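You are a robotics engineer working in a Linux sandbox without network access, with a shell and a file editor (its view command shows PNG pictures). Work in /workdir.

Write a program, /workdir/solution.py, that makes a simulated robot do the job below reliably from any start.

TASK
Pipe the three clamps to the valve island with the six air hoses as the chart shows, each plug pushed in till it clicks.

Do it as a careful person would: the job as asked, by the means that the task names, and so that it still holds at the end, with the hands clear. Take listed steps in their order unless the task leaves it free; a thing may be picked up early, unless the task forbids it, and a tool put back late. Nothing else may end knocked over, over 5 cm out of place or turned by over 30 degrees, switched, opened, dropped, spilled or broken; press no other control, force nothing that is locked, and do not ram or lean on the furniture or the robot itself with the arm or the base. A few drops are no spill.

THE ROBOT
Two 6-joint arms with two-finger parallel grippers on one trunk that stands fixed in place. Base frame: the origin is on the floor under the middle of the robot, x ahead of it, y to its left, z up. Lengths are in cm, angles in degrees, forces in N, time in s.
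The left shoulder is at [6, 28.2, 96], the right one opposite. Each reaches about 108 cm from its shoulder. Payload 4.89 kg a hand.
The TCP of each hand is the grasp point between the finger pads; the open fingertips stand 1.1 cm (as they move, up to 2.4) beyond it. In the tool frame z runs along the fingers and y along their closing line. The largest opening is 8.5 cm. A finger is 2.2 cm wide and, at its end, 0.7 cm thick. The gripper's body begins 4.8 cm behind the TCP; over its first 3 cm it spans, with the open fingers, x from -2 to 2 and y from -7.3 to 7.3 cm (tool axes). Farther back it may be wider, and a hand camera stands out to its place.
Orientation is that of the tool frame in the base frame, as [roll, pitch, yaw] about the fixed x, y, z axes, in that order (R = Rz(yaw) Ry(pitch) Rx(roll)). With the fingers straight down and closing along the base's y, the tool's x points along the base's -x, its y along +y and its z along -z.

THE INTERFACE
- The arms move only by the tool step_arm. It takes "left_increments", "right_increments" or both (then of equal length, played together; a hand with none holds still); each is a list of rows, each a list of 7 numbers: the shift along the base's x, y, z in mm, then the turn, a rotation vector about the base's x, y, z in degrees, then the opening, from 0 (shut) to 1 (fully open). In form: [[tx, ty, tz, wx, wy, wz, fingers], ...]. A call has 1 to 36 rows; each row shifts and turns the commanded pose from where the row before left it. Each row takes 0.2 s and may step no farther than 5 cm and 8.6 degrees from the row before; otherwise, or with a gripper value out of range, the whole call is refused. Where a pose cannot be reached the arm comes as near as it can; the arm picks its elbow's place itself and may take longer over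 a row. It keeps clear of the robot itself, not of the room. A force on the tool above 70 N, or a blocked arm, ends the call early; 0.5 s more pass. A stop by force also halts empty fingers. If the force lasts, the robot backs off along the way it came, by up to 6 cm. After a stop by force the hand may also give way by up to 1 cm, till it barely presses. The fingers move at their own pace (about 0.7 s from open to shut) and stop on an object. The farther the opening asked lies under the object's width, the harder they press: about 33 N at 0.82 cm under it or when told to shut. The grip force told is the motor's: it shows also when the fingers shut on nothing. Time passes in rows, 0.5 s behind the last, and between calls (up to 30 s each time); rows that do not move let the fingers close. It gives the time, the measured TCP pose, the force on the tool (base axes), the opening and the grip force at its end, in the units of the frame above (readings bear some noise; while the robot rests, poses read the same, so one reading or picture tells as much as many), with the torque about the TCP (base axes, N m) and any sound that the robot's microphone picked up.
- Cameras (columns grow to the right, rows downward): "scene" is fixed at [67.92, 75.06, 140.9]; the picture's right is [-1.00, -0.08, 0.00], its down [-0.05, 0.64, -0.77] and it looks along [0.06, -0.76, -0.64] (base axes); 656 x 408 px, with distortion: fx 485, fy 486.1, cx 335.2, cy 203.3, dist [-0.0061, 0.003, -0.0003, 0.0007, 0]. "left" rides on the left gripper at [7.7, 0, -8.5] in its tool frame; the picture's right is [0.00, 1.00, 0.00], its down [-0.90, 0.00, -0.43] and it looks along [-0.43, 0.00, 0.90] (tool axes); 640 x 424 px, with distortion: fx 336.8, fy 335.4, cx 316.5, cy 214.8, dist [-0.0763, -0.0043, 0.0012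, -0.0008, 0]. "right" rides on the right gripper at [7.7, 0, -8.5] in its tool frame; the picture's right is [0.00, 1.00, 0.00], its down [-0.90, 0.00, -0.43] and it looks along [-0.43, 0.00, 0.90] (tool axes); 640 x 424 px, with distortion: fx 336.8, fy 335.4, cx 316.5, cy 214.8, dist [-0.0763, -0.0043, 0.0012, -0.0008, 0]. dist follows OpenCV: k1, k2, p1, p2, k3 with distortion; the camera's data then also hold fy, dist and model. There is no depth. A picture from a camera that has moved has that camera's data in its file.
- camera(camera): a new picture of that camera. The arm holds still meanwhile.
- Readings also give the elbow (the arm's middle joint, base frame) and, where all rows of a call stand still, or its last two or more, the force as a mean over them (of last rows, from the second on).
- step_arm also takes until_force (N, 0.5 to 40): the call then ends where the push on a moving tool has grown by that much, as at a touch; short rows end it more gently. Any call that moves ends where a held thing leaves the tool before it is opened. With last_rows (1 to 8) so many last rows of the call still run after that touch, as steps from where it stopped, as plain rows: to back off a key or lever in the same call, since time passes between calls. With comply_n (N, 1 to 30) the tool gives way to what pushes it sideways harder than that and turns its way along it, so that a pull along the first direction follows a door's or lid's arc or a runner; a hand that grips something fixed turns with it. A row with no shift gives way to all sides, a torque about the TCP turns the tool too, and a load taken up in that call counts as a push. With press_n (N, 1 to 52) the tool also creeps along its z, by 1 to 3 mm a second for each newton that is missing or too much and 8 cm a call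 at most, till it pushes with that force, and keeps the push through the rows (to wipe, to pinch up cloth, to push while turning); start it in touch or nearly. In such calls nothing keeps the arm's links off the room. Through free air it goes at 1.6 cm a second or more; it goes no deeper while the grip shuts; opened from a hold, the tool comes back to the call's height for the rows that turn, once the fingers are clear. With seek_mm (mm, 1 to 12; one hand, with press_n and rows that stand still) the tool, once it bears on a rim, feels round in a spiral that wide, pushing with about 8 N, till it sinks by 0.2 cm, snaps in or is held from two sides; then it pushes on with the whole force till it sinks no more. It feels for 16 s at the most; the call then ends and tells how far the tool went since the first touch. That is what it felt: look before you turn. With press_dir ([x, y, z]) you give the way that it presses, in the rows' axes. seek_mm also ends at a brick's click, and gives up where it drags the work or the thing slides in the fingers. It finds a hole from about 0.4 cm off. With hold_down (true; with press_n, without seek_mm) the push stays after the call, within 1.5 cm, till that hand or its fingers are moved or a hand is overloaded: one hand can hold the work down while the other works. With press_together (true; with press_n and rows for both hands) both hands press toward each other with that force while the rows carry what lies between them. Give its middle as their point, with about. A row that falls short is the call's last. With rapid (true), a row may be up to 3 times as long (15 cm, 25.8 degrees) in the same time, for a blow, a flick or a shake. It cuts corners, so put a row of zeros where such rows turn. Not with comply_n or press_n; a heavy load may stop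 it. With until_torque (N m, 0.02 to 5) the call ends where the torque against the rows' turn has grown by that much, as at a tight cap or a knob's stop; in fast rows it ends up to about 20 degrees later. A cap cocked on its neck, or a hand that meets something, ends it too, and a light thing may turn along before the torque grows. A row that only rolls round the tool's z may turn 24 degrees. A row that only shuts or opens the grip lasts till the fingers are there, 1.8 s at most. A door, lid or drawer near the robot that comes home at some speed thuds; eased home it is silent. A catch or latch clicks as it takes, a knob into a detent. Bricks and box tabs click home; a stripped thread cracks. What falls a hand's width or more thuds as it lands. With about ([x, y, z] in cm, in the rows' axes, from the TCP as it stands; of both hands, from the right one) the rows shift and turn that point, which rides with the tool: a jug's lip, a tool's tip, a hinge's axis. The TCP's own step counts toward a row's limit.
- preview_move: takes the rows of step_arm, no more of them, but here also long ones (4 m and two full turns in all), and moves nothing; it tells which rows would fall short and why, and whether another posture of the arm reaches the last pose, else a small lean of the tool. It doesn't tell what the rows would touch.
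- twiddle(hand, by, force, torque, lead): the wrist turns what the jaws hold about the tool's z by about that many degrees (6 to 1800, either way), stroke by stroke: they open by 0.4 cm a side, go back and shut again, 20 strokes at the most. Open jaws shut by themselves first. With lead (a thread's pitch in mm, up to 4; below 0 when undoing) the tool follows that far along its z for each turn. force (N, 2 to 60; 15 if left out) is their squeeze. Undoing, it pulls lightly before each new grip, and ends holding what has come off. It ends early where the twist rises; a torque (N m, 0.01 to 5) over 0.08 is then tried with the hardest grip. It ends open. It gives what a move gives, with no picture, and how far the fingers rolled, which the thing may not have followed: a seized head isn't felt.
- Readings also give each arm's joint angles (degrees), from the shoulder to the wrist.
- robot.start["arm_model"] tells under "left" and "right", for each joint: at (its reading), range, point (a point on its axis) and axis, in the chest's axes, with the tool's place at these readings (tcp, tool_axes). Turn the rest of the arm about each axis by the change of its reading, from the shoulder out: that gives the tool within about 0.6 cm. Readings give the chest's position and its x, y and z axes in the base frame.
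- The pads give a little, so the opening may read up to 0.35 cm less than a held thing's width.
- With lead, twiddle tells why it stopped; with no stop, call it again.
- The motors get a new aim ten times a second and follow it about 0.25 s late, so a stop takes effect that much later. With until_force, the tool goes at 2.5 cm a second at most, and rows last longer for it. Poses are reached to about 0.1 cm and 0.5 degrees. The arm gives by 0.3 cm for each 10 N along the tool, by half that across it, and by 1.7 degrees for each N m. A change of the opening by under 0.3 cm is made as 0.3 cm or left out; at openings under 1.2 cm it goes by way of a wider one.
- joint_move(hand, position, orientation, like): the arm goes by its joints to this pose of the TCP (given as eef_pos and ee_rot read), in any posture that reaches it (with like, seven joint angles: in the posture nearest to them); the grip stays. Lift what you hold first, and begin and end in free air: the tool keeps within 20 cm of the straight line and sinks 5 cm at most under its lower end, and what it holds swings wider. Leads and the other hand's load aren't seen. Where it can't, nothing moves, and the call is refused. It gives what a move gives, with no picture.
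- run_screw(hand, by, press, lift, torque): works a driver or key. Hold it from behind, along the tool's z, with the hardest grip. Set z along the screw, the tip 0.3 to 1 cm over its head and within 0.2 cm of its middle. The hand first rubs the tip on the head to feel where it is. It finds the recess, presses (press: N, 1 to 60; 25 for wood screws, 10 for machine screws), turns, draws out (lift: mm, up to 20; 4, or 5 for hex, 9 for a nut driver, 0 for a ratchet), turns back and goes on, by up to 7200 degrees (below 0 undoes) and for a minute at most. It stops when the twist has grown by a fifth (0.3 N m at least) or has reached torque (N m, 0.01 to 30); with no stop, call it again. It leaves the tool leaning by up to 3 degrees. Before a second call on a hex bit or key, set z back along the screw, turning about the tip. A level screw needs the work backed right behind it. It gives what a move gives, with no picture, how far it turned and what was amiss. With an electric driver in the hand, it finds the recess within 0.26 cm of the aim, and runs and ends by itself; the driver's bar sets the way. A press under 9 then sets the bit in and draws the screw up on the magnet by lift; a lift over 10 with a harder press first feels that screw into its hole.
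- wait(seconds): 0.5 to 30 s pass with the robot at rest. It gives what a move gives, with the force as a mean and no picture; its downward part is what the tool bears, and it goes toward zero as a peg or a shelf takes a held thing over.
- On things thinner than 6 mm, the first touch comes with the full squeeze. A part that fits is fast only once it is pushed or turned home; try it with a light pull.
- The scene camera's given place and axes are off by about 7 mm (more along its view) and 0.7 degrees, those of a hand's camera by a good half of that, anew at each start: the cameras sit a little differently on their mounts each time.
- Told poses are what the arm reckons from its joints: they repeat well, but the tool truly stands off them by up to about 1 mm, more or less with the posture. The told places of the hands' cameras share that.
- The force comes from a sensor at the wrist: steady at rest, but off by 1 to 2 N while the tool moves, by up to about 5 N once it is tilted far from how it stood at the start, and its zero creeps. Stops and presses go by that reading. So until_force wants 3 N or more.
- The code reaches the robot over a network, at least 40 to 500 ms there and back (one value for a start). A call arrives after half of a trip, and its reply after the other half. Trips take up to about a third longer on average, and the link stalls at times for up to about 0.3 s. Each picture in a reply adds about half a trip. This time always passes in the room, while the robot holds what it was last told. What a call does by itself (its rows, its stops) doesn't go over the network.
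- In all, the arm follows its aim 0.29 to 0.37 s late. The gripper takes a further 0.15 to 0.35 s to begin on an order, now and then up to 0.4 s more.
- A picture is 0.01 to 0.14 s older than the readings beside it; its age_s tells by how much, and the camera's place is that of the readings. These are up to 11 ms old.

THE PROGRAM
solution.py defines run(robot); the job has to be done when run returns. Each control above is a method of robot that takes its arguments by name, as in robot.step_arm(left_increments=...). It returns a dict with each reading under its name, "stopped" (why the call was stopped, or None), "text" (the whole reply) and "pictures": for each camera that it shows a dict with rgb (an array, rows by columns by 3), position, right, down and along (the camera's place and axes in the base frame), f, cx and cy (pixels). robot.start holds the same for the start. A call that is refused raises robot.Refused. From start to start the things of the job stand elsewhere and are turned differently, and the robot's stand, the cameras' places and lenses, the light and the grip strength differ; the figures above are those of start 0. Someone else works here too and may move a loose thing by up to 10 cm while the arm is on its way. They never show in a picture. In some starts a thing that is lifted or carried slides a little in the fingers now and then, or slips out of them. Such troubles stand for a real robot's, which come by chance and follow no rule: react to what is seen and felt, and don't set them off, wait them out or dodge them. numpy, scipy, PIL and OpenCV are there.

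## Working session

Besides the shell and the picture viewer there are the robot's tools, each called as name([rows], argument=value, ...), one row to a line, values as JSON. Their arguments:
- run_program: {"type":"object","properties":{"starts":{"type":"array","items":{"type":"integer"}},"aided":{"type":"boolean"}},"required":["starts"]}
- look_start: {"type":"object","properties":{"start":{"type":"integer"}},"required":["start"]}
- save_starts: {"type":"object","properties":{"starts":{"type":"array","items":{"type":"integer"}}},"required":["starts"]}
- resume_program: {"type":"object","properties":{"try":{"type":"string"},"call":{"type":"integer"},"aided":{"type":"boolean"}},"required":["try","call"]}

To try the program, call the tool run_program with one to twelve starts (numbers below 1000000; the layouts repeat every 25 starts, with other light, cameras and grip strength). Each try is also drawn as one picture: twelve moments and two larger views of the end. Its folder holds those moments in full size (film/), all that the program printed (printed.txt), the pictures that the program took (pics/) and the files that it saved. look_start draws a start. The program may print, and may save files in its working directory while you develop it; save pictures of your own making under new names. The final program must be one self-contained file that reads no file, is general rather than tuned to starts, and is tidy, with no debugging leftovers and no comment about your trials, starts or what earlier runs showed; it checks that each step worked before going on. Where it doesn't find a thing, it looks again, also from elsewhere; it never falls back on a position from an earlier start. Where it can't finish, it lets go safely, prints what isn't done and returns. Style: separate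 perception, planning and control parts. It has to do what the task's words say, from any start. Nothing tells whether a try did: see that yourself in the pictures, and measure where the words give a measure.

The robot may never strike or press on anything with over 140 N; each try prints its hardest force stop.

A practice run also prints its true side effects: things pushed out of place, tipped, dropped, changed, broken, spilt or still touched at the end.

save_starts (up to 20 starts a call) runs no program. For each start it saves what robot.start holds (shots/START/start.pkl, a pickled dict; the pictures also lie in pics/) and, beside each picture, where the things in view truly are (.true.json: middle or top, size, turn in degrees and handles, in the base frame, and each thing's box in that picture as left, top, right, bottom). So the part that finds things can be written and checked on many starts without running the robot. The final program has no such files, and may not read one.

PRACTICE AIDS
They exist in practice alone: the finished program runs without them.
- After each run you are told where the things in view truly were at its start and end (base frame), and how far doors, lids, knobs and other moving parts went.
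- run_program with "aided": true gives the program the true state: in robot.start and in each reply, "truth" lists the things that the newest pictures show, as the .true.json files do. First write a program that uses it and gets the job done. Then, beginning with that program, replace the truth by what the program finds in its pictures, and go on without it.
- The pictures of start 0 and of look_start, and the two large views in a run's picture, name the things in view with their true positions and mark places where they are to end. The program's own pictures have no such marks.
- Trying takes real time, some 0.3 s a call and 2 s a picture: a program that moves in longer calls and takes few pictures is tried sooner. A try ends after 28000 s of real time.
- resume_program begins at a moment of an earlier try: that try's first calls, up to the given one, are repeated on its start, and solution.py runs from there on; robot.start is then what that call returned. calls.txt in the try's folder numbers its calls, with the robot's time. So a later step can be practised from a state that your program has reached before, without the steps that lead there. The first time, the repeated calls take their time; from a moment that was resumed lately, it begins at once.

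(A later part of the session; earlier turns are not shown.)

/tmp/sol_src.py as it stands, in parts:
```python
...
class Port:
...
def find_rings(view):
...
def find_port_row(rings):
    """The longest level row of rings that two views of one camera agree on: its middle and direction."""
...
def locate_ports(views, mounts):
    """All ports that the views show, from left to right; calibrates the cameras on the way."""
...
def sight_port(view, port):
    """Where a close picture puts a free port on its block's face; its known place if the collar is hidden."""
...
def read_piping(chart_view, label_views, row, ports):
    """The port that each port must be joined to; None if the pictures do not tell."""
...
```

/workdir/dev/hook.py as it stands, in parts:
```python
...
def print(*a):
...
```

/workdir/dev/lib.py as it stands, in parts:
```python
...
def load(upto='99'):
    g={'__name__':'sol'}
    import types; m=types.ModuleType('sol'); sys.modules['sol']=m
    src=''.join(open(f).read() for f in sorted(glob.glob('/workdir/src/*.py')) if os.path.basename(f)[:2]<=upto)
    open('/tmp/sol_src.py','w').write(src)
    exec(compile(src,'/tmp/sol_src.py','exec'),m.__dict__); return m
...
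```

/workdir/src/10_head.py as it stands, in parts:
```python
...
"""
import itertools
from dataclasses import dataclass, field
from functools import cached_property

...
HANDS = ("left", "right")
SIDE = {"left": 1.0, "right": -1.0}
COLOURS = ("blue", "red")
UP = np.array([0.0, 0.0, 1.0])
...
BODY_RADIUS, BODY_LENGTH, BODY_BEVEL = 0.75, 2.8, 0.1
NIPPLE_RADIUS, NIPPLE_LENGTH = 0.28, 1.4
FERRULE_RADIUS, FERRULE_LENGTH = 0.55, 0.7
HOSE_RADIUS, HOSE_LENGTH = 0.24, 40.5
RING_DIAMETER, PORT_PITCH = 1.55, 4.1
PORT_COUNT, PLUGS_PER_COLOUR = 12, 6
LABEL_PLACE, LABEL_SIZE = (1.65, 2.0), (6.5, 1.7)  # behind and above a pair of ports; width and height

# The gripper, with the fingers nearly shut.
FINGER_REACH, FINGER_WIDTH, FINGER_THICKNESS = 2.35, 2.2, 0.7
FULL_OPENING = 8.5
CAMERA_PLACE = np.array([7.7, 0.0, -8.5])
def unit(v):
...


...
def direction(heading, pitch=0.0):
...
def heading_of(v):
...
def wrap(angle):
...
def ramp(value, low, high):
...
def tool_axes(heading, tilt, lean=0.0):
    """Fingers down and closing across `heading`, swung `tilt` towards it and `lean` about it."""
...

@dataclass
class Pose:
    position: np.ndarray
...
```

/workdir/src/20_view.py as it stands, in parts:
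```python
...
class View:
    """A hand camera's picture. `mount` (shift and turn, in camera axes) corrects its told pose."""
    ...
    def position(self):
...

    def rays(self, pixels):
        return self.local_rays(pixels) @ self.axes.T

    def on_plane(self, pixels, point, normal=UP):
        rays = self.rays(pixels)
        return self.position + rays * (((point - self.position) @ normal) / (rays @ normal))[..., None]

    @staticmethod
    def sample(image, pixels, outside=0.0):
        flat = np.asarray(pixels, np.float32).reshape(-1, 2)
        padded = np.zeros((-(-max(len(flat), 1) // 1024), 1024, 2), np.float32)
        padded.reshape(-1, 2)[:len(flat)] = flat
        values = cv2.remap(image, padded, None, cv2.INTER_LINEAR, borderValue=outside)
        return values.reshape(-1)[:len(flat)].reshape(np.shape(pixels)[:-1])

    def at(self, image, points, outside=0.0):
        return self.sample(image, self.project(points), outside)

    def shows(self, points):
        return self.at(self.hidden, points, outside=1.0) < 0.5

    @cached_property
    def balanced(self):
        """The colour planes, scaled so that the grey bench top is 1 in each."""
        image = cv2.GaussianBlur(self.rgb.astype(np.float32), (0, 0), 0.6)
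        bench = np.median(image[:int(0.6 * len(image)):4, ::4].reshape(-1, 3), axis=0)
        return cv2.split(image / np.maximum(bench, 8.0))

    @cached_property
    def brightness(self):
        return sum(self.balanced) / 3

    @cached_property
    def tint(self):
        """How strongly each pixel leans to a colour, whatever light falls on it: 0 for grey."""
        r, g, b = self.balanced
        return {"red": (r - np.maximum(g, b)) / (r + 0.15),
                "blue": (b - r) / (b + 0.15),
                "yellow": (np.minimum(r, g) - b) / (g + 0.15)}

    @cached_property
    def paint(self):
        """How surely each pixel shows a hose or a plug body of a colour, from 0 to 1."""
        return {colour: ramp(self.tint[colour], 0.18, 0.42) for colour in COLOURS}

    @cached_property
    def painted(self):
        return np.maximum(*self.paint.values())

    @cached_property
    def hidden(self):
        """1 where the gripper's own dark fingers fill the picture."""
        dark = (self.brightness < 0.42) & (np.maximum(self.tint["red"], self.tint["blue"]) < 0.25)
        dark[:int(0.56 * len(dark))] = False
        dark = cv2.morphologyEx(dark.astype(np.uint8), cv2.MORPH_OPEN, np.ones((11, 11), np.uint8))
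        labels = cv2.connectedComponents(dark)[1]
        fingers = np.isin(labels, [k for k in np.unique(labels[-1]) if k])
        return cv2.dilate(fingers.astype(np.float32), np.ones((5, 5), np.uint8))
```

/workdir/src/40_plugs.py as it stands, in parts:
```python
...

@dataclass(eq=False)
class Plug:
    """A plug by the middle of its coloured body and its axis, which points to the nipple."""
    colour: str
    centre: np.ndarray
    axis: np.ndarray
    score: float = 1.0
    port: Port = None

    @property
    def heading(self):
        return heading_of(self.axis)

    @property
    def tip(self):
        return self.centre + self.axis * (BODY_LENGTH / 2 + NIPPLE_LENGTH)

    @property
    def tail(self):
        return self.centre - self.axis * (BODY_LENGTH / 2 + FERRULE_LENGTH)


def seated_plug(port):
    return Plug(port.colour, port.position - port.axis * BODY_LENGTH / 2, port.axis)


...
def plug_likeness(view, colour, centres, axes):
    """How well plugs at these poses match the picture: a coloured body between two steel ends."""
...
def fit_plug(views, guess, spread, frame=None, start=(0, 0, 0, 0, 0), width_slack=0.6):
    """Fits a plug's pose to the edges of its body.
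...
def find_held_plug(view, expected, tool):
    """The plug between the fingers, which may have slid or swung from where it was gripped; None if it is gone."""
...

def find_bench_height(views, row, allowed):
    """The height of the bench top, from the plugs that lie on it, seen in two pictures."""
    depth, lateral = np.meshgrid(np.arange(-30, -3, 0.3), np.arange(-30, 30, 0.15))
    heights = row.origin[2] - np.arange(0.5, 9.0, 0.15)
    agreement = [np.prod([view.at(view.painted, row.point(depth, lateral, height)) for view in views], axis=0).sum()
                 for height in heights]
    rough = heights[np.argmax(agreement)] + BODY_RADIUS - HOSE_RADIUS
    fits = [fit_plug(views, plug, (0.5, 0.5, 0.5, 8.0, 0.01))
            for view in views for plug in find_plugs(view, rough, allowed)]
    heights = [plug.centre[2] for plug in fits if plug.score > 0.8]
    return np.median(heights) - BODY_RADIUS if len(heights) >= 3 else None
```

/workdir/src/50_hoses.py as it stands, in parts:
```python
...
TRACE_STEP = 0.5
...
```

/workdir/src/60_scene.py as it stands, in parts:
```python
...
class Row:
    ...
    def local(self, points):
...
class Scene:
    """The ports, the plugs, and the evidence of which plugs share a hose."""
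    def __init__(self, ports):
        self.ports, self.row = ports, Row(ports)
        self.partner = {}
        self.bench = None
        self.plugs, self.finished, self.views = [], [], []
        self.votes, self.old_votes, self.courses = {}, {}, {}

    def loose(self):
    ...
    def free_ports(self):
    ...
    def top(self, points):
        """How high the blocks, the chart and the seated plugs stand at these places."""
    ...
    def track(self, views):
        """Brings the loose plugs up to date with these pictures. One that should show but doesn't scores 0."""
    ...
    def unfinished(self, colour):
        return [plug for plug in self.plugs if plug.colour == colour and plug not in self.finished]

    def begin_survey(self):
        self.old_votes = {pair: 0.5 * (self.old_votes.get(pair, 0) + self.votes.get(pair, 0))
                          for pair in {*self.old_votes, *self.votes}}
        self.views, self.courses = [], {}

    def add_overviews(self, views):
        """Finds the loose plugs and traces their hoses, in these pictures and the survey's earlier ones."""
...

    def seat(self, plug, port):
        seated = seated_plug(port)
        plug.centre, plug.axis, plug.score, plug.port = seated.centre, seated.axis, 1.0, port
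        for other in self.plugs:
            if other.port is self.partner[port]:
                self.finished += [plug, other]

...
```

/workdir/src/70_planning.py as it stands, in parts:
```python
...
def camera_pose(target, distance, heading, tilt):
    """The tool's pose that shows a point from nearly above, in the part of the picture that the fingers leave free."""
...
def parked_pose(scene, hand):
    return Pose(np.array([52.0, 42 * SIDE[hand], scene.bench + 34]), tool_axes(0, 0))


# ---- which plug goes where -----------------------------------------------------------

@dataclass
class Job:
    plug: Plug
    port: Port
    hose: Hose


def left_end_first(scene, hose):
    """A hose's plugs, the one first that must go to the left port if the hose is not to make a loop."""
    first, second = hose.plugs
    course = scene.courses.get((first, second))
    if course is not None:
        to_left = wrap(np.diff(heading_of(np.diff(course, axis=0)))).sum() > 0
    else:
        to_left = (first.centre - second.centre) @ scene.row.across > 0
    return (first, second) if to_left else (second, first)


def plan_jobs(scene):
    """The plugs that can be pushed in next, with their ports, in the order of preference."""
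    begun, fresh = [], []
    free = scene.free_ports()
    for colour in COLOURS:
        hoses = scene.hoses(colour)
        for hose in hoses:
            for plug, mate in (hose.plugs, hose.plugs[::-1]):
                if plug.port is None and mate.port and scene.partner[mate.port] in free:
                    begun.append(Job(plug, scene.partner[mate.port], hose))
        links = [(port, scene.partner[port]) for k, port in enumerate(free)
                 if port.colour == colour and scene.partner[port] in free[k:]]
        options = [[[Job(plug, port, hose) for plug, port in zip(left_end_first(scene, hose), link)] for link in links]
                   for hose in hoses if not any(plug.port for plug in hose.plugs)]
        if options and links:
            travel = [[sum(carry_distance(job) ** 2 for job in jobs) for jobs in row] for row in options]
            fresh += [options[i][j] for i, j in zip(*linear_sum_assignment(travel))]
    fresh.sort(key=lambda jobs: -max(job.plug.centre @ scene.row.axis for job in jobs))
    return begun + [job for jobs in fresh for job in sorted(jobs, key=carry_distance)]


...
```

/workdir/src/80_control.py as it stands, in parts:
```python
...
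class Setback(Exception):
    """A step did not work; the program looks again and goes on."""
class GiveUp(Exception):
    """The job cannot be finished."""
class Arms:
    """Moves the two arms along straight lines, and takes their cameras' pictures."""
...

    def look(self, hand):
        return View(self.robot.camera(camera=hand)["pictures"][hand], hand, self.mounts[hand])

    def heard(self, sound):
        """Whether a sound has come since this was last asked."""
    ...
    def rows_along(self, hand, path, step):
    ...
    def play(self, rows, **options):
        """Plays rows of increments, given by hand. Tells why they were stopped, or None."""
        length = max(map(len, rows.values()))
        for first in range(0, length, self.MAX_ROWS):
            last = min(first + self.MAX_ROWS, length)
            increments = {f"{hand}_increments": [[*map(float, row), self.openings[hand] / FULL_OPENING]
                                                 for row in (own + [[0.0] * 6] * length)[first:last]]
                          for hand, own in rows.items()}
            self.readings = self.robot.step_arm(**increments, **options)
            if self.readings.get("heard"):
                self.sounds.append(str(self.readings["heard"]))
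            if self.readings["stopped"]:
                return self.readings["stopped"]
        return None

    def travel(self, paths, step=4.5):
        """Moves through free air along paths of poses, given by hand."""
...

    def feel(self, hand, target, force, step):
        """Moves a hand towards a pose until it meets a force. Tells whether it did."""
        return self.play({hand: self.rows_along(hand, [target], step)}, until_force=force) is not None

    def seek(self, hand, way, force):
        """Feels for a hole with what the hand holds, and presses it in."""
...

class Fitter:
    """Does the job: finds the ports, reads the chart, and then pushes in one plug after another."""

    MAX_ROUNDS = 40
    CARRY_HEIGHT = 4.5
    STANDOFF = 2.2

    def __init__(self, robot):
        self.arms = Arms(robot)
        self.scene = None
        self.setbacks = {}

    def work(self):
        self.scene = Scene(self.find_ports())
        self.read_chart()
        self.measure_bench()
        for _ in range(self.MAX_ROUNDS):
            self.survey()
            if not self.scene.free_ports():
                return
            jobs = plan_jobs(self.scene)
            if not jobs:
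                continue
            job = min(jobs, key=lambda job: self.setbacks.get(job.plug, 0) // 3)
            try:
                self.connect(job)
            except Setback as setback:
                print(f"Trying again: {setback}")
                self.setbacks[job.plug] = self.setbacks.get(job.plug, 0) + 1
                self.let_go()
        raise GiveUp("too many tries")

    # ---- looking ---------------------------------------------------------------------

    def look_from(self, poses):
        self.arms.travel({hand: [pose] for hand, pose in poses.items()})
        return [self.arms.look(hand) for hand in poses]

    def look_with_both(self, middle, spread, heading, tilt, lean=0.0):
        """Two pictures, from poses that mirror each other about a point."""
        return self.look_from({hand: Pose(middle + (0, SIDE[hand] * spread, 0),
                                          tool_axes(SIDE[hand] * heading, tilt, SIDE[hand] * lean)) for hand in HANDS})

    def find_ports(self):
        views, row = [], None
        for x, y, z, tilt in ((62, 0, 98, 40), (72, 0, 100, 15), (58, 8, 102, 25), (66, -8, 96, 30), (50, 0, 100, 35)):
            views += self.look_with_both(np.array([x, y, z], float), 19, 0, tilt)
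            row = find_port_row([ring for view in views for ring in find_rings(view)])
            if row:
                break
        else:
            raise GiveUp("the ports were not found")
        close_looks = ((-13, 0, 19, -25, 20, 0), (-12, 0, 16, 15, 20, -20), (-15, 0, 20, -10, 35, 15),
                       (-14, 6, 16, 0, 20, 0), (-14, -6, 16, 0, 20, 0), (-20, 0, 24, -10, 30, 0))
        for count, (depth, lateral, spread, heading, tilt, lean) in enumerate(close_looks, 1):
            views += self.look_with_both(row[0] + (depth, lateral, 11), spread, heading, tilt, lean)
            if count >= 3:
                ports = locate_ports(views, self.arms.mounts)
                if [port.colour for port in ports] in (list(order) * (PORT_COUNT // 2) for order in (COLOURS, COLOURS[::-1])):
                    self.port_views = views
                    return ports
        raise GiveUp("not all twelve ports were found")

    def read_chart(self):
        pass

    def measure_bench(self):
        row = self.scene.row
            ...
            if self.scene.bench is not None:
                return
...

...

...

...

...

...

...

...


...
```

View /workdir/v/a.png

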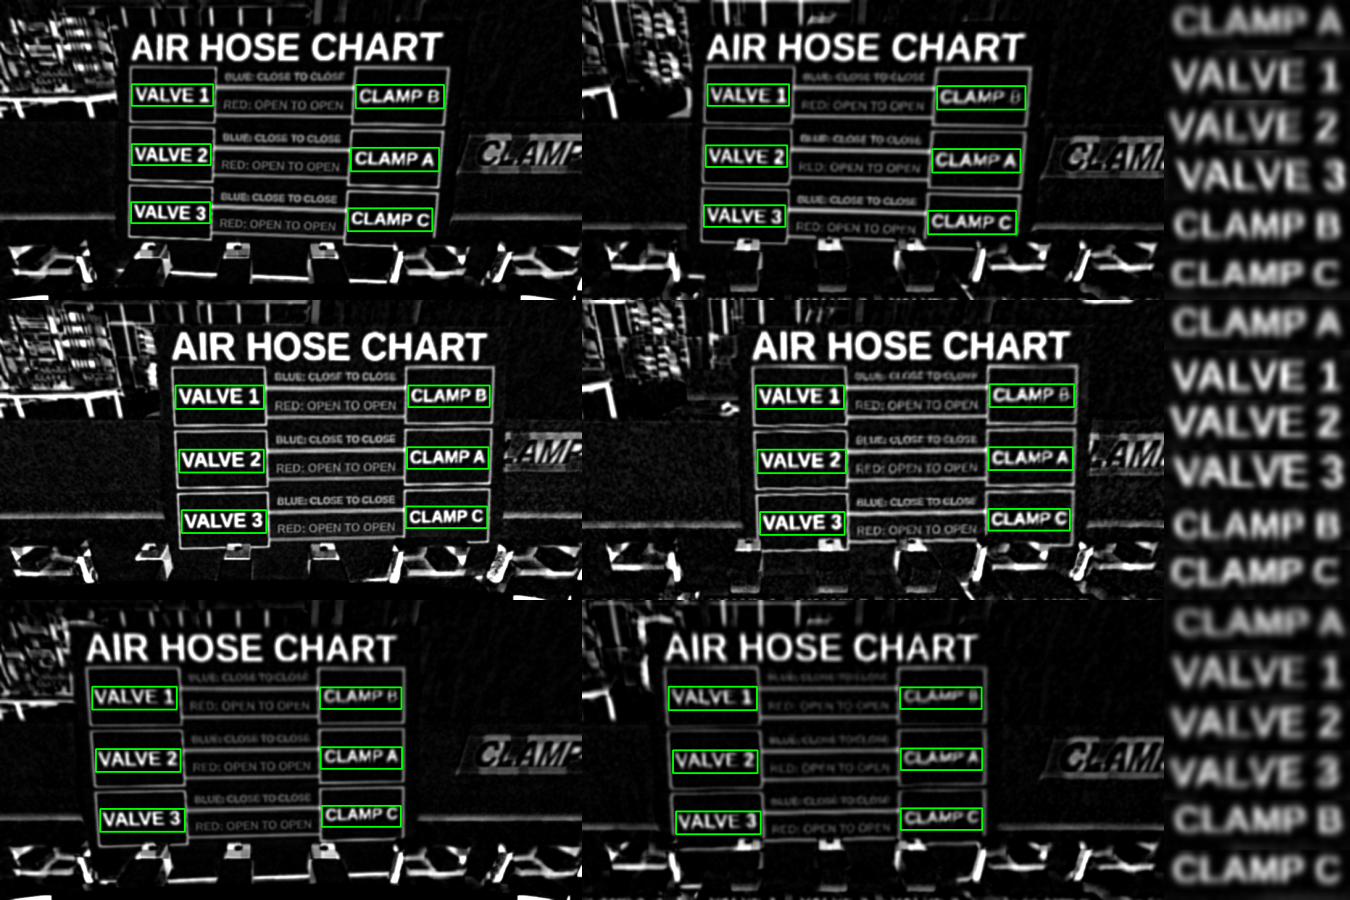

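```bash
cd /workdir && python3 - <<'E'
import re
def sub(p,a,b):
    p='/workdir/src/'+p; s=open(p).read(); assert s.count(a)==1,(p,a,s.count(a)); open(p,'w').write(s.replace(a,b))
sub('10_head.py','from functools import cached_property','from functools import cache, cached_property')
sub('10_head.py','from dataclasses import dataclass, field','from dataclasses import dataclass')
sub('10_head.py','PORT_COUNT, PLUGS_PER_COLOUR = 12, 6\n','PORT_COUNT, PLUGS_PER_COLOUR = 12, 6\nBENCH_DEPTH = 31.0  # of the free top in front of the ports\n')
sub('20_view.py','''    @cached_property
    def hidden(self):''','''    @cached_property
    def unsure(self):
        """1 wherever a plug or a hose may be, as far as this picture tells."""
        return np.maximum(self.painted, self.hidden)

    @cached_property
    def hidden(self):''')
sub('40_plugs.py','''    port: Port = None

''','''    port: Port = None
    clicked: bool = False

''')
sub('40_plugs.py','''def seated_plug(port):
    return Plug(port.colour, port.position - port.axis * BODY_LENGTH / 2, port.axis)
''','''def seated_plug(port, gap=0.0):
    return Plug(port.colour, port.position - port.axis * (BODY_LENGTH / 2 + gap), port.axis)
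''')
sub('40_plugs.py','''def find_bench_height(''','''def find_raised_plug(views, plug):
    """A plug's pose from several pictures if they agree that it lies on something, else the plug as it is."""
    fitted = fit_plug(views, plug, (0.3, 0.2, 0.4, 3.0, 8.0))
    raised = fitted.centre[2] > plug.centre[2] + 0.25
    return fitted if raised and fitted.score > 0.7 else plug


def find_seat_gap(views, port):
    """How far the plug in a port stands out from its seat; None if there is no plug."""
    gaps = np.arange(-0.1, NIPPLE_LENGTH + 0.3, 0.05)
    centres = seated_plug(port).centre - gaps[:, None] * port.axis
    axes = np.broadcast_to(port.axis, centres.shape)
    scores = np.mean([plug_likeness(view, port.colour, centres, axes) for view in views], axis=0)
    if scores.max() < 0.45:
        return None
    fitted = fit_plug(views, seated_plug(port, gaps[scores.argmax()]), (0.3, 0.1, 0.02, 1.0, 1.0))
    return (seated_plug(port).centre - fitted.centre) @ port.axis


def find_bench_height(''')
s=open('/workdir/src/50_hoses.py').read()
s=s.rstrip('\n')+'''


def centre_on_hose(views, colour, point, heading):
    """The middle of a hose near a traced point, where it may be off the bench, and how surely it is there."""
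    across, rise = (grid.ravel() for grid in np.meshgrid(np.arange(-0.8, 0.81, 0.08), np.arange(0, 1.7, 0.2)))
    middles = point + across[:, None] * direction(heading + 90) + rise[:, None] * UP
    points = middles[:, None] + np.array([-0.8, -0.4, 0, 0.4, 0.8])[:, None] * direction(heading)
    shown = [view for view in views if view.shows(point)]
    if not shown:
        return point, 0.0
    strength = np.min([view.at(ramp(view.tint[colour], 0.1, 0.7), points).mean(axis=1) for view in shown], axis=0)
    best = np.argmax(strength - 0.1 * abs(across) - 0.08 * rise)
    return middles[best], min(view.at(view.paint[colour], points[best]).mean() for view in shown)


def occupancy(views, points):
    """How likely each point in space is in a plug or a hose: only if no picture shows it to be free."""
    return np.min([view.at(view.unsure, points, outside=1.0) for view in views], axis=0)


def in_line_with(views, points, centre, axis, radius):
    """Whether a cylinder covers or backs each point in all the pictures."""
    return np.all([abs(unit(np.cross(axis, points - view.position)) @ (centre - view.position)) < radius
                   for view in views], axis=0)


'''
open('/workdir/src/50_hoses.py','w').write(s)
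sub('60_scene.py','''        self.plugs, self.finished, self.views = [], [], []
''','''        self.plugs, self.views = [], []
''')
sub('60_scene.py','''        return [plug for plug in self.plugs if plug.colour == colour and plug not in self.finished]
''','''        """The plugs of the hoses that still have a loose end."""
        free = self.free_ports()
        return [plug for plug in self.plugs
                if plug.colour == colour and (plug.port is None or self.partner[plug.port] in free)]
''')
sub('60_scene.py','0.5 * (self.old_votes','0.35 * (self.old_votes')
s=open('/workdir/src/60_scene.py').read()
s=s[:s.index('    def seat(self')]+'''    @staticmethod
    def seat(plug, port, gap=0.0):
        seated = seated_plug(port, gap)
        plug.centre, plug.axis, plug.score, plug.port = seated.centre, seated.axis, 1.0, port

    def unseat(self, plug):
        plug.centre = plug.centre * (1, 1, 0) + (self.bench + BODY_RADIUS) * UP - 3 * plug.axis
        plug.port, plug.clicked, plug.score = None, False, 0.0

    def check_seats(self, views):
        """Brings the plugs in the ports up to date with close pictures of the row."""
        for plug in self.plugs:
            showing = [view for view in views if plug.port and view.shows(np.array([plug.port.position, plug.tail])).all()]
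            if showing:
                gap = find_seat_gap(showing, plug.port)
                if gap is None:
                    self.unseat(plug)
                elif gap > 0.35 or not plug.clicked:
                    self.seat(plug, plug.port, gap)
                    plug.clicked = False


class Crowding:
    """A map of how much is in the fingers' way on the bench: about 1 under a raised hose, 0 in the open."""

    CELL = 0.25
    CORNER = (-BENCH_DEPTH - 6, -62.0)

    def __init__(self, scene, ignored):
        """`ignored` are points along the plug and hose that are to be moved."""
        self.row = scene.row
        depth, lateral = np.meshgrid(np.arange(self.CORNER[0], 12, self.CELL),
                                     np.arange(self.CORNER[1], -self.CORNER[1], self.CELL))
        ground = scene.row.point(depth, lateral, scene.bench)
        others = np.ones(depth.shape, np.float32)
        cv2.polylines(others, [np.round(self.cells(ignored)).astype(np.int32)], False, 0, int(1.9 / self.CELL))
        taken = np.max([occupancy(scene.views, ground + height * UP) * (1.0 if height > 1.4 else 0.35)
                        for height in np.arange(HOSE_RADIUS, 4.0, 0.6)], axis=0)
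        taken = np.maximum(taken * others, 0.6 * (scene.top(ground) > scene.bench))
        self.map = 7.5 * cv2.GaussianBlur(taken.astype(np.float32), (0, 0), 1.8 / self.CELL)

    def cells(self, points):
        return (np.stack(self.row.local(points), axis=-1) - self.CORNER) / self.CELL

    def at(self, points):
        beyond_edge = np.maximum(-self.row.local(points)[0] - (BENCH_DEPTH - 7), 0)
        return View.sample(self.map, self.cells(points), outside=9.0) + 0.3 * beyond_edge


'''
open('/workdir/src/60_scene.py','w').write(s)

s=open('/workdir/src/70_planning.py').read()
s=s[:s.index('# ---- which plug goes where')]+'''# ---- which plug goes where -----------------------------------------------------------

@dataclass
class Job:
    plug: Plug
    port: Port
    hose: Hose


def left_end_first(scene, hose):
    """A hose's plugs, the one first that must go to the left port if the hose is not to make a loop."""
    first, second = hose.plugs
    course = scene.courses.get((first, second))
    if course is not None:
        to_left = wrap(np.diff(heading_of(np.diff(course, axis=0)))).sum() > 0
    else:
        to_left = (first.centre - second.centre) @ scene.row.across > 0
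    return (first, second) if to_left else (second, first)


def cover(scene, place, port):
    """How much the hose that will hang from a port hinders the grip on a plug at a place (depth, lateral)."""
    lane, far_lane = (scene.row.local(end.position)[1] for end in (port, scene.partner[port]))
    lane += (far_lane - lane) / 2 * ramp(-place[0], 4, 19) ** 1.7
    return np.exp(-((place[1] - lane) / 3) ** 2) * np.interp(-place[0], (6, 9, 14, 19, 22), (1.5, 1, 0.5, 0.3, 0))


def opening_moves(scene, hose, link, links):
    """For each end of a hose going in first: the job, its own cost, and what each fitted link adds to that."""
    plugs = left_end_first(scene, hose)
    moves = []
    for first, outward in ((0, 1), (1, -1)):
        place, mate = (scene.row.local(plugs[k].centre) for k in (first, 1 - first))
        lane, far_lane = (scene.row.local(link[k].position)[1] for k in (first, 1 - first))
        dragged = (0.6 * mate[0] + 0.4 * (mate[0] - place[0] - BODY_LENGTH / 2), lane + np.clip(mate[1] - lane, -22, 22))
        cost = (((lane - place[1]) ** 2 + (far_lane - dragged[1]) ** 2) / 35 ** 2 + abs(dragged[1] - mate[1]) / 10
                + 4 * ramp(outward * (place[1] - lane), -1, 4) + 1.3 * cover(scene, dragged, link[first]))
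        covers = {other: sum(cover(scene, place, port) + 1.3 * cover(scene, dragged, port) for port in other)
                  for other in links}
        moves.append((Job(plugs[first], link[first], hose), cost, covers))
    return moves


def plan_jobs(scene):
    """The plugs that can be pushed in next, with their ports, the most promising first.

    Hoses that have one end in come first. The others are ordered and shared out among the links
    so that as few loose plugs as possible come to lie under fitted hoses.
    """
    free = scene.free_ports()
    hoses = [hose for colour in COLOURS for hose in scene.hoses(colour)]
    begun = [Job(plug, scene.partner[mate.port], hose) for hose in hoses
             for plug, mate in (hose.plugs, hose.plugs[::-1]) if plug.port is None and mate.port]
    links = [(port, scene.partner[port]) for k, port in enumerate(scene.ports) if scene.partner[port] in scene.ports[k:]]
    open_links = frozenset(link for link in links if all(port in free for port in link))
    fresh = frozenset(hose for hose in hoses if not any(plug.port for plug in hose.plugs))
    moves = {(hose, link): opening_moves(scene, hose, link, links)
             for hose in hoses for link in links if hose in fresh and hose.plugs[0].colour == link[0].colour}

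    @cache
    def choices(hoses_left, links_left):
        ranked = []
        for (hose, link), ends in moves.items():
            if hose in hoses_left and link in links_left:
                later = choices(hoses_left - {hose}, links_left - {link})
                ranked += [(cost + sum(covers[other] for other in links if other not in links_left)
                            + (later[0][0] if later else 0), job) for job, cost, covers in ends]
        return sorted(ranked, key=lambda entry: entry[0])

    return begun + [job for _, job in choices(fresh, open_links)]


# ---- grasps --------------------------------------------------------------------------

TILTS = {15.0: 0.0, 0.0: 0.1, 25.0: 0.2}  # with the cost of each
LEAST_SLACK = 14.0
DEEP_GAP, SHALLOW_GAP = 0.2, 0.5


@dataclass
class Grasp:
    """Where the fingers close, and on how wide a thing. A grasp on a hose comes with the shift to drag it by."""
    hand: str
    tilt: float
    pose: Pose
    opening: float
    width: float
    cost: float = 0.0
    shift: np.ndarray = None


def grip_pose(scene, point, heading, tilt, gap):
    """The pose that puts the middle of the pads at `point`, with the fingertips `gap` above the bench."""
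    axes = tool_axes(heading, tilt)
    height = scene.bench + gap + FINGER_REACH * -axes[2, 2] + FINGER_WIDTH / 2 * abs(axes[2, 0])
    return Pose(point - axes[:, 2] * (height - point[2]) / -axes[2, 2], axes)


def plug_pose(scene, plug, tilt, gap=DEEP_GAP, back=0.35):
    """The pose that grips a plug by its body and leaves its front end free."""
    rise = plug.centre[2] - BODY_RADIUS - scene.bench
    return grip_pose(scene, plug.centre - back * plug.axis, plug.heading, tilt, max(gap, DEEP_GAP + rise))


def hand_is_clear(scene, pose, opening):
    """Whether fingers, knuckles and camera keep off the blocks and the seated plugs at a pose."""
    half = opening / 2
    boxes = [(0.0, 1.2, half + 0.8, FINGER_REACH), (0.0, 1.2, half + 1.3, 0.3), (0.0, 2.0, half + 2.8, -2.0),
             (0.0, 3.5, 6.8, -4.8), (CAMERA_PLACE[0], 2.5, 3.0, CAMERA_PLACE[2] + 1.5)]
    points = [(middle + a * x, b * y, z) for middle, x, y, z in boxes for a in (-1, 0, 1) for b in (-1, -0.5, 0.5, 1)]
    points = pose.position + np.array(points) @ pose.axes.T
    return (points[:, 2] > scene.top(points)).all()


def hindrance(scene, views, grasp, plug, centre, axis):
    """The areas between and under the open fingers that other things take: on the bench, and above it."""
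    pose, outer = grasp.pose, grasp.opening / 2 + FINGER_THICKNESS
    along = np.linspace(-1, 1, 13) * (FINGER_WIDTH / 2 + 0.1)
    across = np.linspace(-1, 1, 41) * (outer + 0.1)
    heights = np.array([HOSE_RADIUS, *np.arange(1.4, 4.3, 0.35)])
    section = pose.position + along[:, None, None] * pose.axes[:, 0] + across[:, None] * pose.axes[:, 1]
    drops = (scene.bench + heights[:, None, None] - section[..., 2]) / pose.axes[2, 2]
    points = section + drops[..., None] * pose.axes[:, 2]
    taken = occupancy(views, points) * ~in_line_with(views, points, centre, axis, grasp.width / 2 + 0.25)
    for other in scene.loose():
        if other is not plug or grasp.width < BODY_RADIUS:
            reach = np.clip((points[0] - other.tail) @ other.axis, 0, np.linalg.norm(other.tip - other.tail))
            taken[1] += np.linalg.norm(other.tail + reach[..., None] * other.axis - points[0], axis=-1) < 0.65
    cell = (along[1] - along[0]) * (across[1] - across[0]) * np.where(abs(across) < outer - 0.25, 1.0, 0.3)
    return (taken[0] * cell).sum(), (taken[1:].max(axis=0) * cell).sum()


def failed_before(failures, pose):
    return sum(np.linalg.norm((pose.position - failure)[:2]) < 1.5 for failure in failures)


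def plan_grip(scene, views, plug, hand, tilts, failures):
    """The least hindered way to take a plug by its body, or None. A shallow grip passes over hoses on the bench."""
    grasps = []
    for tilt, (opening, offset), back in itertools.product(tilts, ((2.7, 0), (2.2, 0), (2.7, 0.3), (2.7, -0.3)), (0.35, 0.8)):
        for gap in (DEEP_GAP, SHALLOW_GAP) if tilt == 0 else (DEEP_GAP,):
            pose = plug_pose(scene, plug, tilt, gap, back).moved(offset * direction(plug.heading + 90))
            if hand_is_clear(scene, pose, opening):
                grasp = Grasp(hand, tilt, pose, opening, 2 * BODY_RADIUS)
                low, high = hindrance(scene, views, grasp, plug, plug.centre, plug.axis)
                grasp.cost = (TILTS[tilt] + 2 * high + (3 * low if gap == DEEP_GAP else 0.15 + 0.1 * low)
                              + 0.1 * (2.7 - opening + abs(offset) + back - 0.35) + failed_before(failures, pose))
                grasps.append(grasp)
    return min(grasps, key=lambda grasp: grasp.cost, default=None)


def in_tool(plug, tool):
    return Plug(plug.colour, (plug.centre - tool.position) @ tool.axes, plug.axis @ tool.axes)


def in_base(held, tool):
    return Plug(held.colour, tool.position + tool.axes @ held.centre, tool.axes @ held.axis)


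def placing_pose(held, target, tilt):
    """The tool's pose that brings a held plug to the pose of `target`."""
    axes = tool_axes(target.heading, tilt)
    axes = Rotation.align_vectors([target.axis], [axes @ held.axis])[0].as_matrix() @ axes
    return Pose(target.centre - axes @ held.centre, axes)


def reach_of(arms, hand, poses):
    """The least slack of an arm at these poses and above them; 0 where it would have to cross far over."""
    if min(SIDE[hand] * pose.position[1] for pose in poses) < -22:
        return 0.0
    return min(arms[hand].slack(pose.moved(rise * UP)) for pose in poses for rise in (0, 8))


def choose_hand(scene, arms, plug, port):
    """The hand that best reaches both a plug and its port, and the tilts at which it does: none if it doesn't."""
    options = []
    for hand in HANDS:
        slacks = {}
        for tilt in TILTS:
            pose = plug_pose(scene, plug, tilt)
            slacks[tilt] = reach_of(arms, hand, (pose, placing_pose(in_tool(plug, pose), seated_plug(port), tilt)))
        options.append((sum(min(slack, 60) for slack in slacks.values()) + 0.01 * SIDE[hand] * plug.centre[1], hand,
                        [tilt for tilt, slack in slacks.items() if slack >= LEAST_SLACK]))
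    return max(options)[1:]


# ---- bringing a plug into the open ---------------------------------------------------

def hose_grasps(scene, views, plug, course, failures):
    """Grasps along a plug's hose, each with its point on the hose and the length of hose before it."""
    for index in range(3, min(len(course) - 3, 56), 2):
        heading = heading_of(course[index - 3] - course[index + 3])
        heading = scene.row.heading + (heading - scene.row.heading + 90) % 180 - 90
        point, sureness = centre_on_hose(views, plug.colour, course[index], heading)
        grasp = Grasp("", 0.0, grip_pose(scene, point, heading, 0.0, 0.1), 1.5, 2 * HOSE_RADIUS)
        if sureness > 0.6 and scene.row.local(point)[0] > -BENCH_DEPTH and hand_is_clear(scene, grasp.pose, grasp.opening):
            low, high = hindrance(scene, views, grasp, plug, point, direction(heading))
            grasp.cost = 2 * (low + high + 1 - sureness) + 0.006 * index + failed_before(failures, grasp.pose)
            yield grasp, point, index * TRACE_STEP


def dragged_plugs(plug, point, length, shifts):
    """Where a plug comes to lie, and which way it points, when its hose is dragged at `point` by each shift."""
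    chords = (plug.centre - point - shifts) * (1, 1, 0)
    leash = (np.linalg.norm(plug.centre - point) + length + BODY_LENGTH / 2 + FERRULE_LENGTH) / 2
    trailed = -unit(chords) * np.maximum(np.linalg.norm(chords, axis=1, keepdims=True) - leash, 0)
    stiffness = np.exp(-length / 12)
    moves = stiffness * shifts + (1 - stiffness) * trailed
    swing = (1 - stiffness) * ramp(np.linalg.norm(trailed, axis=1, keepdims=True), 0, 8)
    return plug.centre + moves, unit((1 - swing) * plug.axis + swing * unit(chords))


def plan_haul(scene, arms, views, job, failures):
    """The best way to drag a plug by its hose to where it can be gripped, or None."""
    plug = job.plug
    mate = next(other for other in job.hose.plugs if other is not plug)
    stub = plug.tail - np.arange(12)[:, None] * TRACE_STEP * plug.axis - (BODY_RADIUS - HOSE_RADIUS) * UP
    course = scene.courses.get((plug, mate), stub)
    crowding = Crowding(scene, np.array([plug.tip, *course[:-12 if mate.port and course is not stub else None]]))
    shifts = np.array([distance * direction(scene.row.heading + 180 + angle)
                       for distance in (4, 6, 8, 11, 14) for angle in range(-90, 91, 15)])
    options = []
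    for grasp, point, length in hose_grasps(scene, views, plug, course, failures):
        centres, axes = dragged_plugs(plug, point, length, shifts)
        way = point + np.linspace(0.2, 1, 8)[:, None, None] * shifts
        costs = (grasp.cost + crowding.at(centres) + 0.4 * crowding.at(way).max(axis=0)
                 + ramp(abs(wrap(heading_of(axes) - scene.row.heading)), 50, 130)
                 + ramp(-np.linalg.norm(centres - plug.centre, axis=1), -4, 0) + 0.015 * np.linalg.norm(shifts, axis=1))
        if mate.port:
            costs[np.linalg.norm(point + shifts - mate.tail, axis=1) > HOSE_LENGTH - length - 2] = np.inf
        options += [(cost, grasp, shift, Plug(plug.colour, centre, axis))
                    for cost, shift, centre, axis in zip(costs, shifts, centres, axes) if cost < 8]
    best = None
    for cost, grasp, shift, moved in sorted(options, key=lambda option: option[0])[:150]:
        if best and cost >= best.cost:
            break
        poses = [grasp.pose.moved(share * shift) for share in (0, 0.5, 1)]
        slack, hand = max((reach_of(arms, hand, poses[::2]), hand) for hand in HANDS)
        if slack >= LEAST_SLACK and all(hand_is_clear(scene, pose, grasp.opening) for pose in poses):
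            if not choose_hand(scene, arms, moved, job.port)[1]:
                cost += 1 + 0.03 * abs((moved.centre - job.port.position) @ scene.row.across)
            if best is None or cost < best.cost:
                best = Grasp(hand, grasp.tilt, grasp.pose, grasp.opening, grasp.width, cost, shift)
    return best


def plan_put_down(scene, arms, job, grasp, held):
    """The pose that lays a held plug on an open part of the bench before its port, with slack in its hose."""
    mate = next(other for other in job.hose.plugs if other is not job.plug)
    crowding = Crowding(scene, np.array([job.plug.tip, *scene.courses.get((job.plug, mate), [job.plug.tail])]))
    lane = scene.row.local(job.port.position)[1]
    depth, lateral = (grid.ravel() for grid in np.meshgrid(np.arange(-22.0, -7.0), lane + np.arange(-14.0, 15.0)))
    spots = scene.row.point(depth, lateral, scene.bench + BODY_RADIUS)
    costs = crowding.at(spots) + 0.01 * (abs(lateral - lane) - depth) + ramp(np.linalg.norm(spots - mate.centre, axis=1), 22, 30)
    poses = (placing_pose(held, Plug(held.colour, spots[k], scene.row.axis), grasp.tilt) for k in np.argsort(costs))
    return next((pose for pose in poses if reach_of(arms, grasp.hand, [pose]) >= LEAST_SLACK), grasp.pose)


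'''
open('/workdir/src/70_planning.py','w').write(s)
sub('60_scene.py','@dataclass\nclass Hose','@dataclass(eq=False)\nclass Hose')
E
python3 - <<'E'
s=open('/workdir/src/80_control.py').read()
a=s[:s.index('class Fitter:')]
a=a.replace('''    def look(self, hand):
        return View(self.robot.camera(camera=hand)["pictures"][hand], hand, self.mounts[hand])
''','''    def listen(self, reply):
        if reply.get("heard"):
            self.sounds.append(str(reply["heard"]))
        return reply

    def look(self, hand):
        return View(self.listen(self.robot.camera(camera=hand))["pictures"][hand], hand, self.mounts[hand])
''').replace('''            self.readings = self.robot.step_arm(**increments, **options)
            if self.readings.get("heard"):
                self.sounds.append(str(self.readings["heard"]))
''','''            self.readings = self.listen(self.robot.step_arm(**increments, **options))
''').replace('''    def feel(self, hand, target, force, step):
        """Moves a hand towards a pose until it meets a force. Tells whether it did."""
        return self.play({hand: self.rows_along(hand, [target], step)}, until_force=force) is not None
''','''    def feel(self, hand, *path, force, step):
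        """Moves a hand along a path until it meets a force. Tells whether it did."""
        return self.play({hand: self.rows_along(hand, path, step)}, until_force=force) is not None
''')
b='''class Fitter:
    """Does the job: finds the ports, reads the chart, and then pushes in one plug after another."""

    MAX_ROUNDS = 60
    CARRY_HEIGHT = 4.5
    STANDOFF = NIPPLE_LENGTH + 2.2
    PUSH, TUG = 24.0, 5.0

    def __init__(self, robot):
        self.arms = Arms(robot)
        self.scene = None
        self.attempts = {}
        self.failures = []

    def work(self):
        self.scene = Scene(self.find_ports())
        self.read_chart()
        self.measure_bench()
        for _ in range(self.MAX_ROUNDS):
            try:
                if self.advance():
                    return
            except Setback as setback:
                print(f"Looking again: {setback}")
                self.let_go()
        raise GiveUp("too many attempts")

    def advance(self):
        """Takes the next step. Tells whether the job is done."""
        scene = self.scene
        if self.arms.heard("pop") or not scene.free_ports() or any(plug.port and not plug.clicked for plug in scene.plugs):
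            scene.check_seats(self.look_at_row())
            unlatched = [plug for plug in scene.plugs if plug.port and not plug.clicked]
            if unlatched:
                self.press_home(unlatched[0])
                return False
            if not scene.free_ports():
                return True
        jobs = self.survey()
        if not jobs:
            raise Setback("a plug or its hose was not found")
        job = min(jobs, key=lambda job: self.attempts.get(job.plug, 0) // 6)
        self.attempts[job.plug] = self.attempts.get(job.plug, 0) + 1
        self.tackle(job)
        return False

    def report(self):
        """What is still to be done."""
        if self.scene is None:
            return "no hose is fitted"
        done = [plug.port for plug in self.scene.plugs if plug.clicked]
        missing = [str(k) for k, port in enumerate(self.scene.ports, 1) if port not in done]
        return f"counted from the left, these ports have no plug clicked in: {', '.join(missing) or 'none'}"

    # ---- looking ---------------------------------------------------------------------

    def look_from(self, poses):
        self.arms.openings = dict.fromkeys(HANDS, FULL_OPENING)
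        self.arms.travel({hand: [pose] for hand, pose in poses.items()})
        return [self.arms.look(hand) for hand in poses]

    def look_with_both(self, middle, spread, heading=0.0, tilt=0.0, lean=0.0):
        """Two pictures, from poses that mirror each other about a point."""
        return self.look_from({hand: Pose(middle + (0, SIDE[hand] * spread, 0),
                                          tool_axes(SIDE[hand] * heading, tilt, SIDE[hand] * lean)) for hand in HANDS})

    def look_with_one(self, hand, pose):
        """A picture from one hand, with the other out of the way."""
        other = HANDS[1 - HANDS.index(hand)]
        self.arms.travel({hand: [pose], other: [parked_pose(self.scene, other)]})
        return self.arms.look(hand)

    def look_at_row(self, spread=15.0):
        row = self.scene.row
        return self.look_with_both(row.point(-7, 0, row.origin[2] + 16), spread)

    def find_ports(self):
        views, row = [], None
        for x, y, z, tilt in ((62, 0, 98, 40), (72, 0, 100, 15), (58, 8, 102, 25), (66, -8, 96, 30), (50, 0, 100, 35)):
            views += self.look_with_both(np.array([x, y, z], float), 19, 0, tilt)
            row = find_port_row([ring for view in views for ring in find_rings(view)])
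            if row:
                break
        else:
            raise GiveUp("the ports were not found")
        close_looks = ((-13, 0, 19, -25, 20, 0), (-12, 0, 16, 15, 20, -20), (-15, 0, 20, -10, 35, 15),
                       (-14, 6, 16, 0, 20, 0), (-14, -6, 16, 0, 20, 0), (-20, 0, 24, -10, 30, 0))
        for count, (depth, lateral, spread, heading, tilt, lean) in enumerate(close_looks, 1):
            views += self.look_with_both(row[0] + (depth, lateral, 11), spread, heading, tilt, lean)
            if count >= 3:
                ports = locate_ports(views, self.arms.mounts)
                if [port.colour for port in ports] in (list(order) * (PORT_COUNT // 2) for order in (COLOURS, COLOURS[::-1])):
                    return ports
        raise GiveUp("not all twelve ports were found")

    def read_chart(self):
        scene, row = self.scene, self.scene.row
        hands = sorted(HANDS, key=lambda hand: -SIDE[hand] * row.origin[1])
        label_views = []
        for hand, spread, depth, tilt in zip(hands * 2, (15, 20, 12.5, 24), (-10, -10, -7, -18), (68, 68, 62, 64)):
            label_views += self.look_at_row(spread)
            pose = Pose(row.point(depth, 3 * SIDE[hand], row.origin[2] + 22), tool_axes(row.heading, tilt))
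            scene.partner = read_piping(self.look_with_one(hand, pose), label_views, row, scene.ports)
            if scene.partner:
                return
        raise GiveUp("the chart could not be read")

    def measure_bench(self):
        row = self.scene.row
        for depth, spread, height in ((-20, 15, 22), (-26, 15, 26), (-16, 18, 18)):
            views = self.look_with_both(row.point(depth, 0, row.origin[2] + height), spread)
            self.scene.bench = find_bench_height(views, row, lambda points: row.local(points)[0] < -3)
            if self.scene.bench is not None:
                return
        raise GiveUp("no plugs were found on the bench")

    def survey(self):
        """Looks over the bench, from more places until the next job is beyond doubt. Gives the jobs."""
        scene = self.scene
        scene.begin_survey()
        for depth, spread, height in ((-20, 17, 36), (-29, 15, 34), (-15, 27, 30), (-18, 14, 22)):
            scene.add_overviews(self.look_with_both(scene.row.point(depth, 0, scene.bench + height), spread))
            jobs = plan_jobs(scene)
            if (len(scene.plugs) == PORT_COUNT and jobs and jobs[0].hose.margin > 4
                    and (jobs[0].plug.score > 0 or scene.votes.get(frozenset(jobs[0].hose.plugs), 0) > 7)):
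                break
        return [job for job in jobs if job.hose.margin > 2]

    def inspect(self, hand, plug):
        """Takes a close look at a plug."""
        heading = self.scene.row.heading + np.clip(wrap(plug.heading - self.scene.row.heading), -90, 90)
        poses = [camera_pose(plug.centre, 21, heading, tilt) for tilt in (0, 8, 16, 24)]
        view = self.look_with_one(hand, next((pose for pose in poses if self.arms.kinematics[hand].slack(pose) >= LEAST_SLACK),
                                             poses[-1]))
        before = plug.centre
        self.scene.track([view])
        if np.linalg.norm(plug.centre - before) > 3:
            raise Setback(f"a {plug.colour} plug has moved")
        return view

    # ---- handling --------------------------------------------------------------------

    def tackle(self, job):
        """Pushes a plug in if the fingers can get at it, or else drags it into the open."""
        scene, kinematics, plug = self.scene, self.arms.kinematics, job.plug
        hand, tilts = choose_hand(scene, kinematics, plug, job.port)
        views = [self.inspect(hand, plug), *scene.views]
        lying = find_raised_plug(views[:3], plug)
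        plug.centre, plug.axis = lying.centre, lying.axis
        grip = plan_grip(scene, views, plug, hand, tilts, self.failures) if plug.score > 0 else None
        patience = 0.3 + 0.2 * self.attempts[plug]
        if grip is None or grip.cost > patience:
            haul = plan_haul(scene, kinematics, views, job, self.failures)
            if haul and (grip is None or 0.5 * haul.cost + patience < grip.cost):
                return self.haul(plug, haul)
        if grip is None:
            raise Setback(f"the fingers cannot get at a {plug.colour} plug")
        return self.connect(job, grip)

    def let_go(self):
        """Opens a hand that holds something a little, and lifts it clear."""
        for hand in HANDS:
            if self.arms.openings[hand] == 0:
                self.arms.grip(hand, max(self.arms.opening(hand) + 1.1, 1.5))
            pose = self.arms.pose(hand)
            rise = self.scene.row.origin[2] + 12 - pose.position[2]
            if rise > 0:
                self.arms.play({hand: self.arms.rows_along(hand, [pose.moved(rise * UP)], 2.5)})

    def take(self, grasp, overshoot=0.0):
        """Lowers the open fingers over a thing and shuts them on it."""
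        arms, hand, pose = self.arms, grasp.hand, grasp.pose
        backward = -pose.axes[:, 2]
        self.failures.append(pose.position)
        arms.openings[hand] = grasp.opening
        arms.reach(hand, pose.moved(9 * backward), pose.moved(2.4 * backward), step=2.5)
        arms.feel(hand, pose.moved(-overshoot * backward), force=4, step=0.3)
        if arms.pose(hand).position[2] - pose.position[2] > 0.22:
            raise Setback("something lies under the fingers")
        arms.grip(hand, 0.0)
        if not -0.33 < arms.opening(hand) - grasp.width < 0.15:
            raise Setback(f"the fingers closed to {arms.opening(hand):.2f} cm")
        self.failures.pop()

    def haul(self, plug, grasp):
        """Drags a plug along the bench by its hose."""
        arms, hand = self.arms, grasp.hand
        other = HANDS[1 - HANDS.index(hand)]
        above = grasp.pose.moved(14 * UP)
        arms.travel({hand: [above], other: [parked_pose(self.scene, other)]})
        self.take(grasp, overshoot=0.2)
        start = arms.pose(hand)
        end = start.moved(grasp.shift)
        arms.feel(hand, start.moved(0.7 * UP), end.moved(0.7 * UP), end.moved(0.3 * UP), force=6, step=0.5)
        self.let_go()

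    def connect(self, job, grasp):
        """Carries a plug to its port and pushes it in; lays it down again if that does not work."""
        scene, arms, hand, plug, port = self.scene, self.arms, grasp.hand, job.plug, job.port
        self.take(grasp)
        tool = arms.pose(hand)
        held = in_tool(plug, tool)
        held.centre[1] = 0.0
        held.axis = unit(held.axis * (1, 0, 1))
        goal = placing_pose(held, seated_plug(port, self.STANDOFF), grasp.tilt)
        high = goal.moved(self.CARRY_HEIGHT * UP)
        lifted = tool.moved((high.position - tool.position) * UP)
        retreat = min((high.position - lifted.position) @ port.axis, 0) * port.axis
        arms.reach(hand, lifted, lifted.moved(retreat), high, goal, step=2.0)
        if self.push_in(hand, grasp.tilt, held, plug, port):
            self.failures.clear()
            return self.let_go()
        self.put_down(hand, plug, held, plan_put_down(scene, arms.kinematics, job, grasp, held))
        raise Setback(f"a {plug.colour} plug did not go in")

    def push_in(self, hand, tilt, held, plug, port):
        """Lines a held plug up by sight and pushes it in. Tells whether it stays in the port."""
        arms, seen = self.arms, held
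        for _ in range(2):
            view, tool = arms.look(hand), arms.pose(hand)
            seen = find_held_plug(view, in_base(seen, tool), tool)
            if seen is None:
                return False
            seen = in_tool(seen, tool)
            slipped = (held.centre - seen.centre) @ held.axis
            if not -0.9 < slipped < 0.45 or seen.axis @ held.axis < np.cos(np.radians(12)):
                return False
            sighted = Port(port.colour, sight_port(view, port), port.axis)
            home = placing_pose(seen, seated_plug(sighted), tilt)
            arms.reach(hand, home.moved(-(NIPPLE_LENGTH + 0.5) * port.axis), step=0.6)
            self.scene.seat(plug, port)
            arms.heard("snap")
            arms.feel(hand, home.moved(-0.3 * port.axis), force=4, step=0.08)
            arms.seek(hand, port.axis, self.PUSH)
            plug.clicked = arms.heard("snap")
            if plug.clicked or self.holds_fast(hand, port):
                return True
            self.scene.unseat(plug)
            arms.reach(hand, home.moved(-self.STANDOFF * port.axis), step=0.6)
        return False

    def holds_fast(self, hand, port):
        """Tries a plug with a light pull, which draws it out unless it is latched."""
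        return self.arms.feel(hand, self.arms.pose(hand).moved(-2.0 * port.axis), force=self.TUG, step=0.1)

    def put_down(self, hand, plug, held, pose):
        arms = self.arms
        tool = arms.pose(hand)
        lifted = tool.moved(self.CARRY_HEIGHT * UP)
        arms.reach(hand, lifted, pose.moved((lifted.position - pose.position) * UP), pose.moved(1.5 * UP), step=2.0)
        arms.feel(hand, pose, force=4, step=0.3)
        laid = in_base(held, pose)
        plug.centre, plug.axis = laid.centre, laid.axis

    def press_home(self, plug):
        """Takes a plug that sits in its port without being latched, and pushes it the rest of the way."""
        scene, arms, port = self.scene, self.arms, plug.port
        hand, tilts = choose_hand(scene, arms.kinematics, plug, port)
        tilt = tilts[0] if tilts else max(TILTS)
        pose = plug_pose(scene, plug, tilt)
        other = HANDS[1 - HANDS.index(hand)]
        arms.travel({hand: [pose.moved(12 * UP)], other: [parked_pose(scene, other)]})
        self.take(Grasp(hand, tilt, pose, 2.6, 2 * BODY_RADIUS))
        arms.heard("snap")
        arms.seek(hand, port.axis, self.PUSH + 4)
        plug.clicked = arms.heard("snap") or self.holds_fast(hand, port)
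        self.let_go()

    def withdraw(self):
        """Lets go, and takes both hands away from the work."""
        if self.scene is not None:
            self.let_go()
            self.arms.travel({hand: [parked_pose(self.scene, hand)] for hand in HANDS})


def run(robot):
    fitter = Fitter(robot)
    try:
        fitter.work()
        print("All six hoses are fitted as the chart shows.")
    except (GiveUp, Setback, robot.Refused) as reason:
        print(f"Not finished ({reason}): {fitter.report()}.")
    with contextlib.suppress(Setback, robot.Refused):
        fitter.withdraw()
'''
open('/workdir/src/80_control.py','w').write(a+b)
p='/workdir/src/10_head.py'; s=open(p).read().replace('import itertools','import contextlib\nimport itertools'); open(p,'w').write(s)
p='/workdir/src/70_planning.py'; s=open(p).read().replace('scene.bench + 34]','scene.row.origin[2] + 30]'); open(p,'w').write(s)
E
```

```text
(no output)
```

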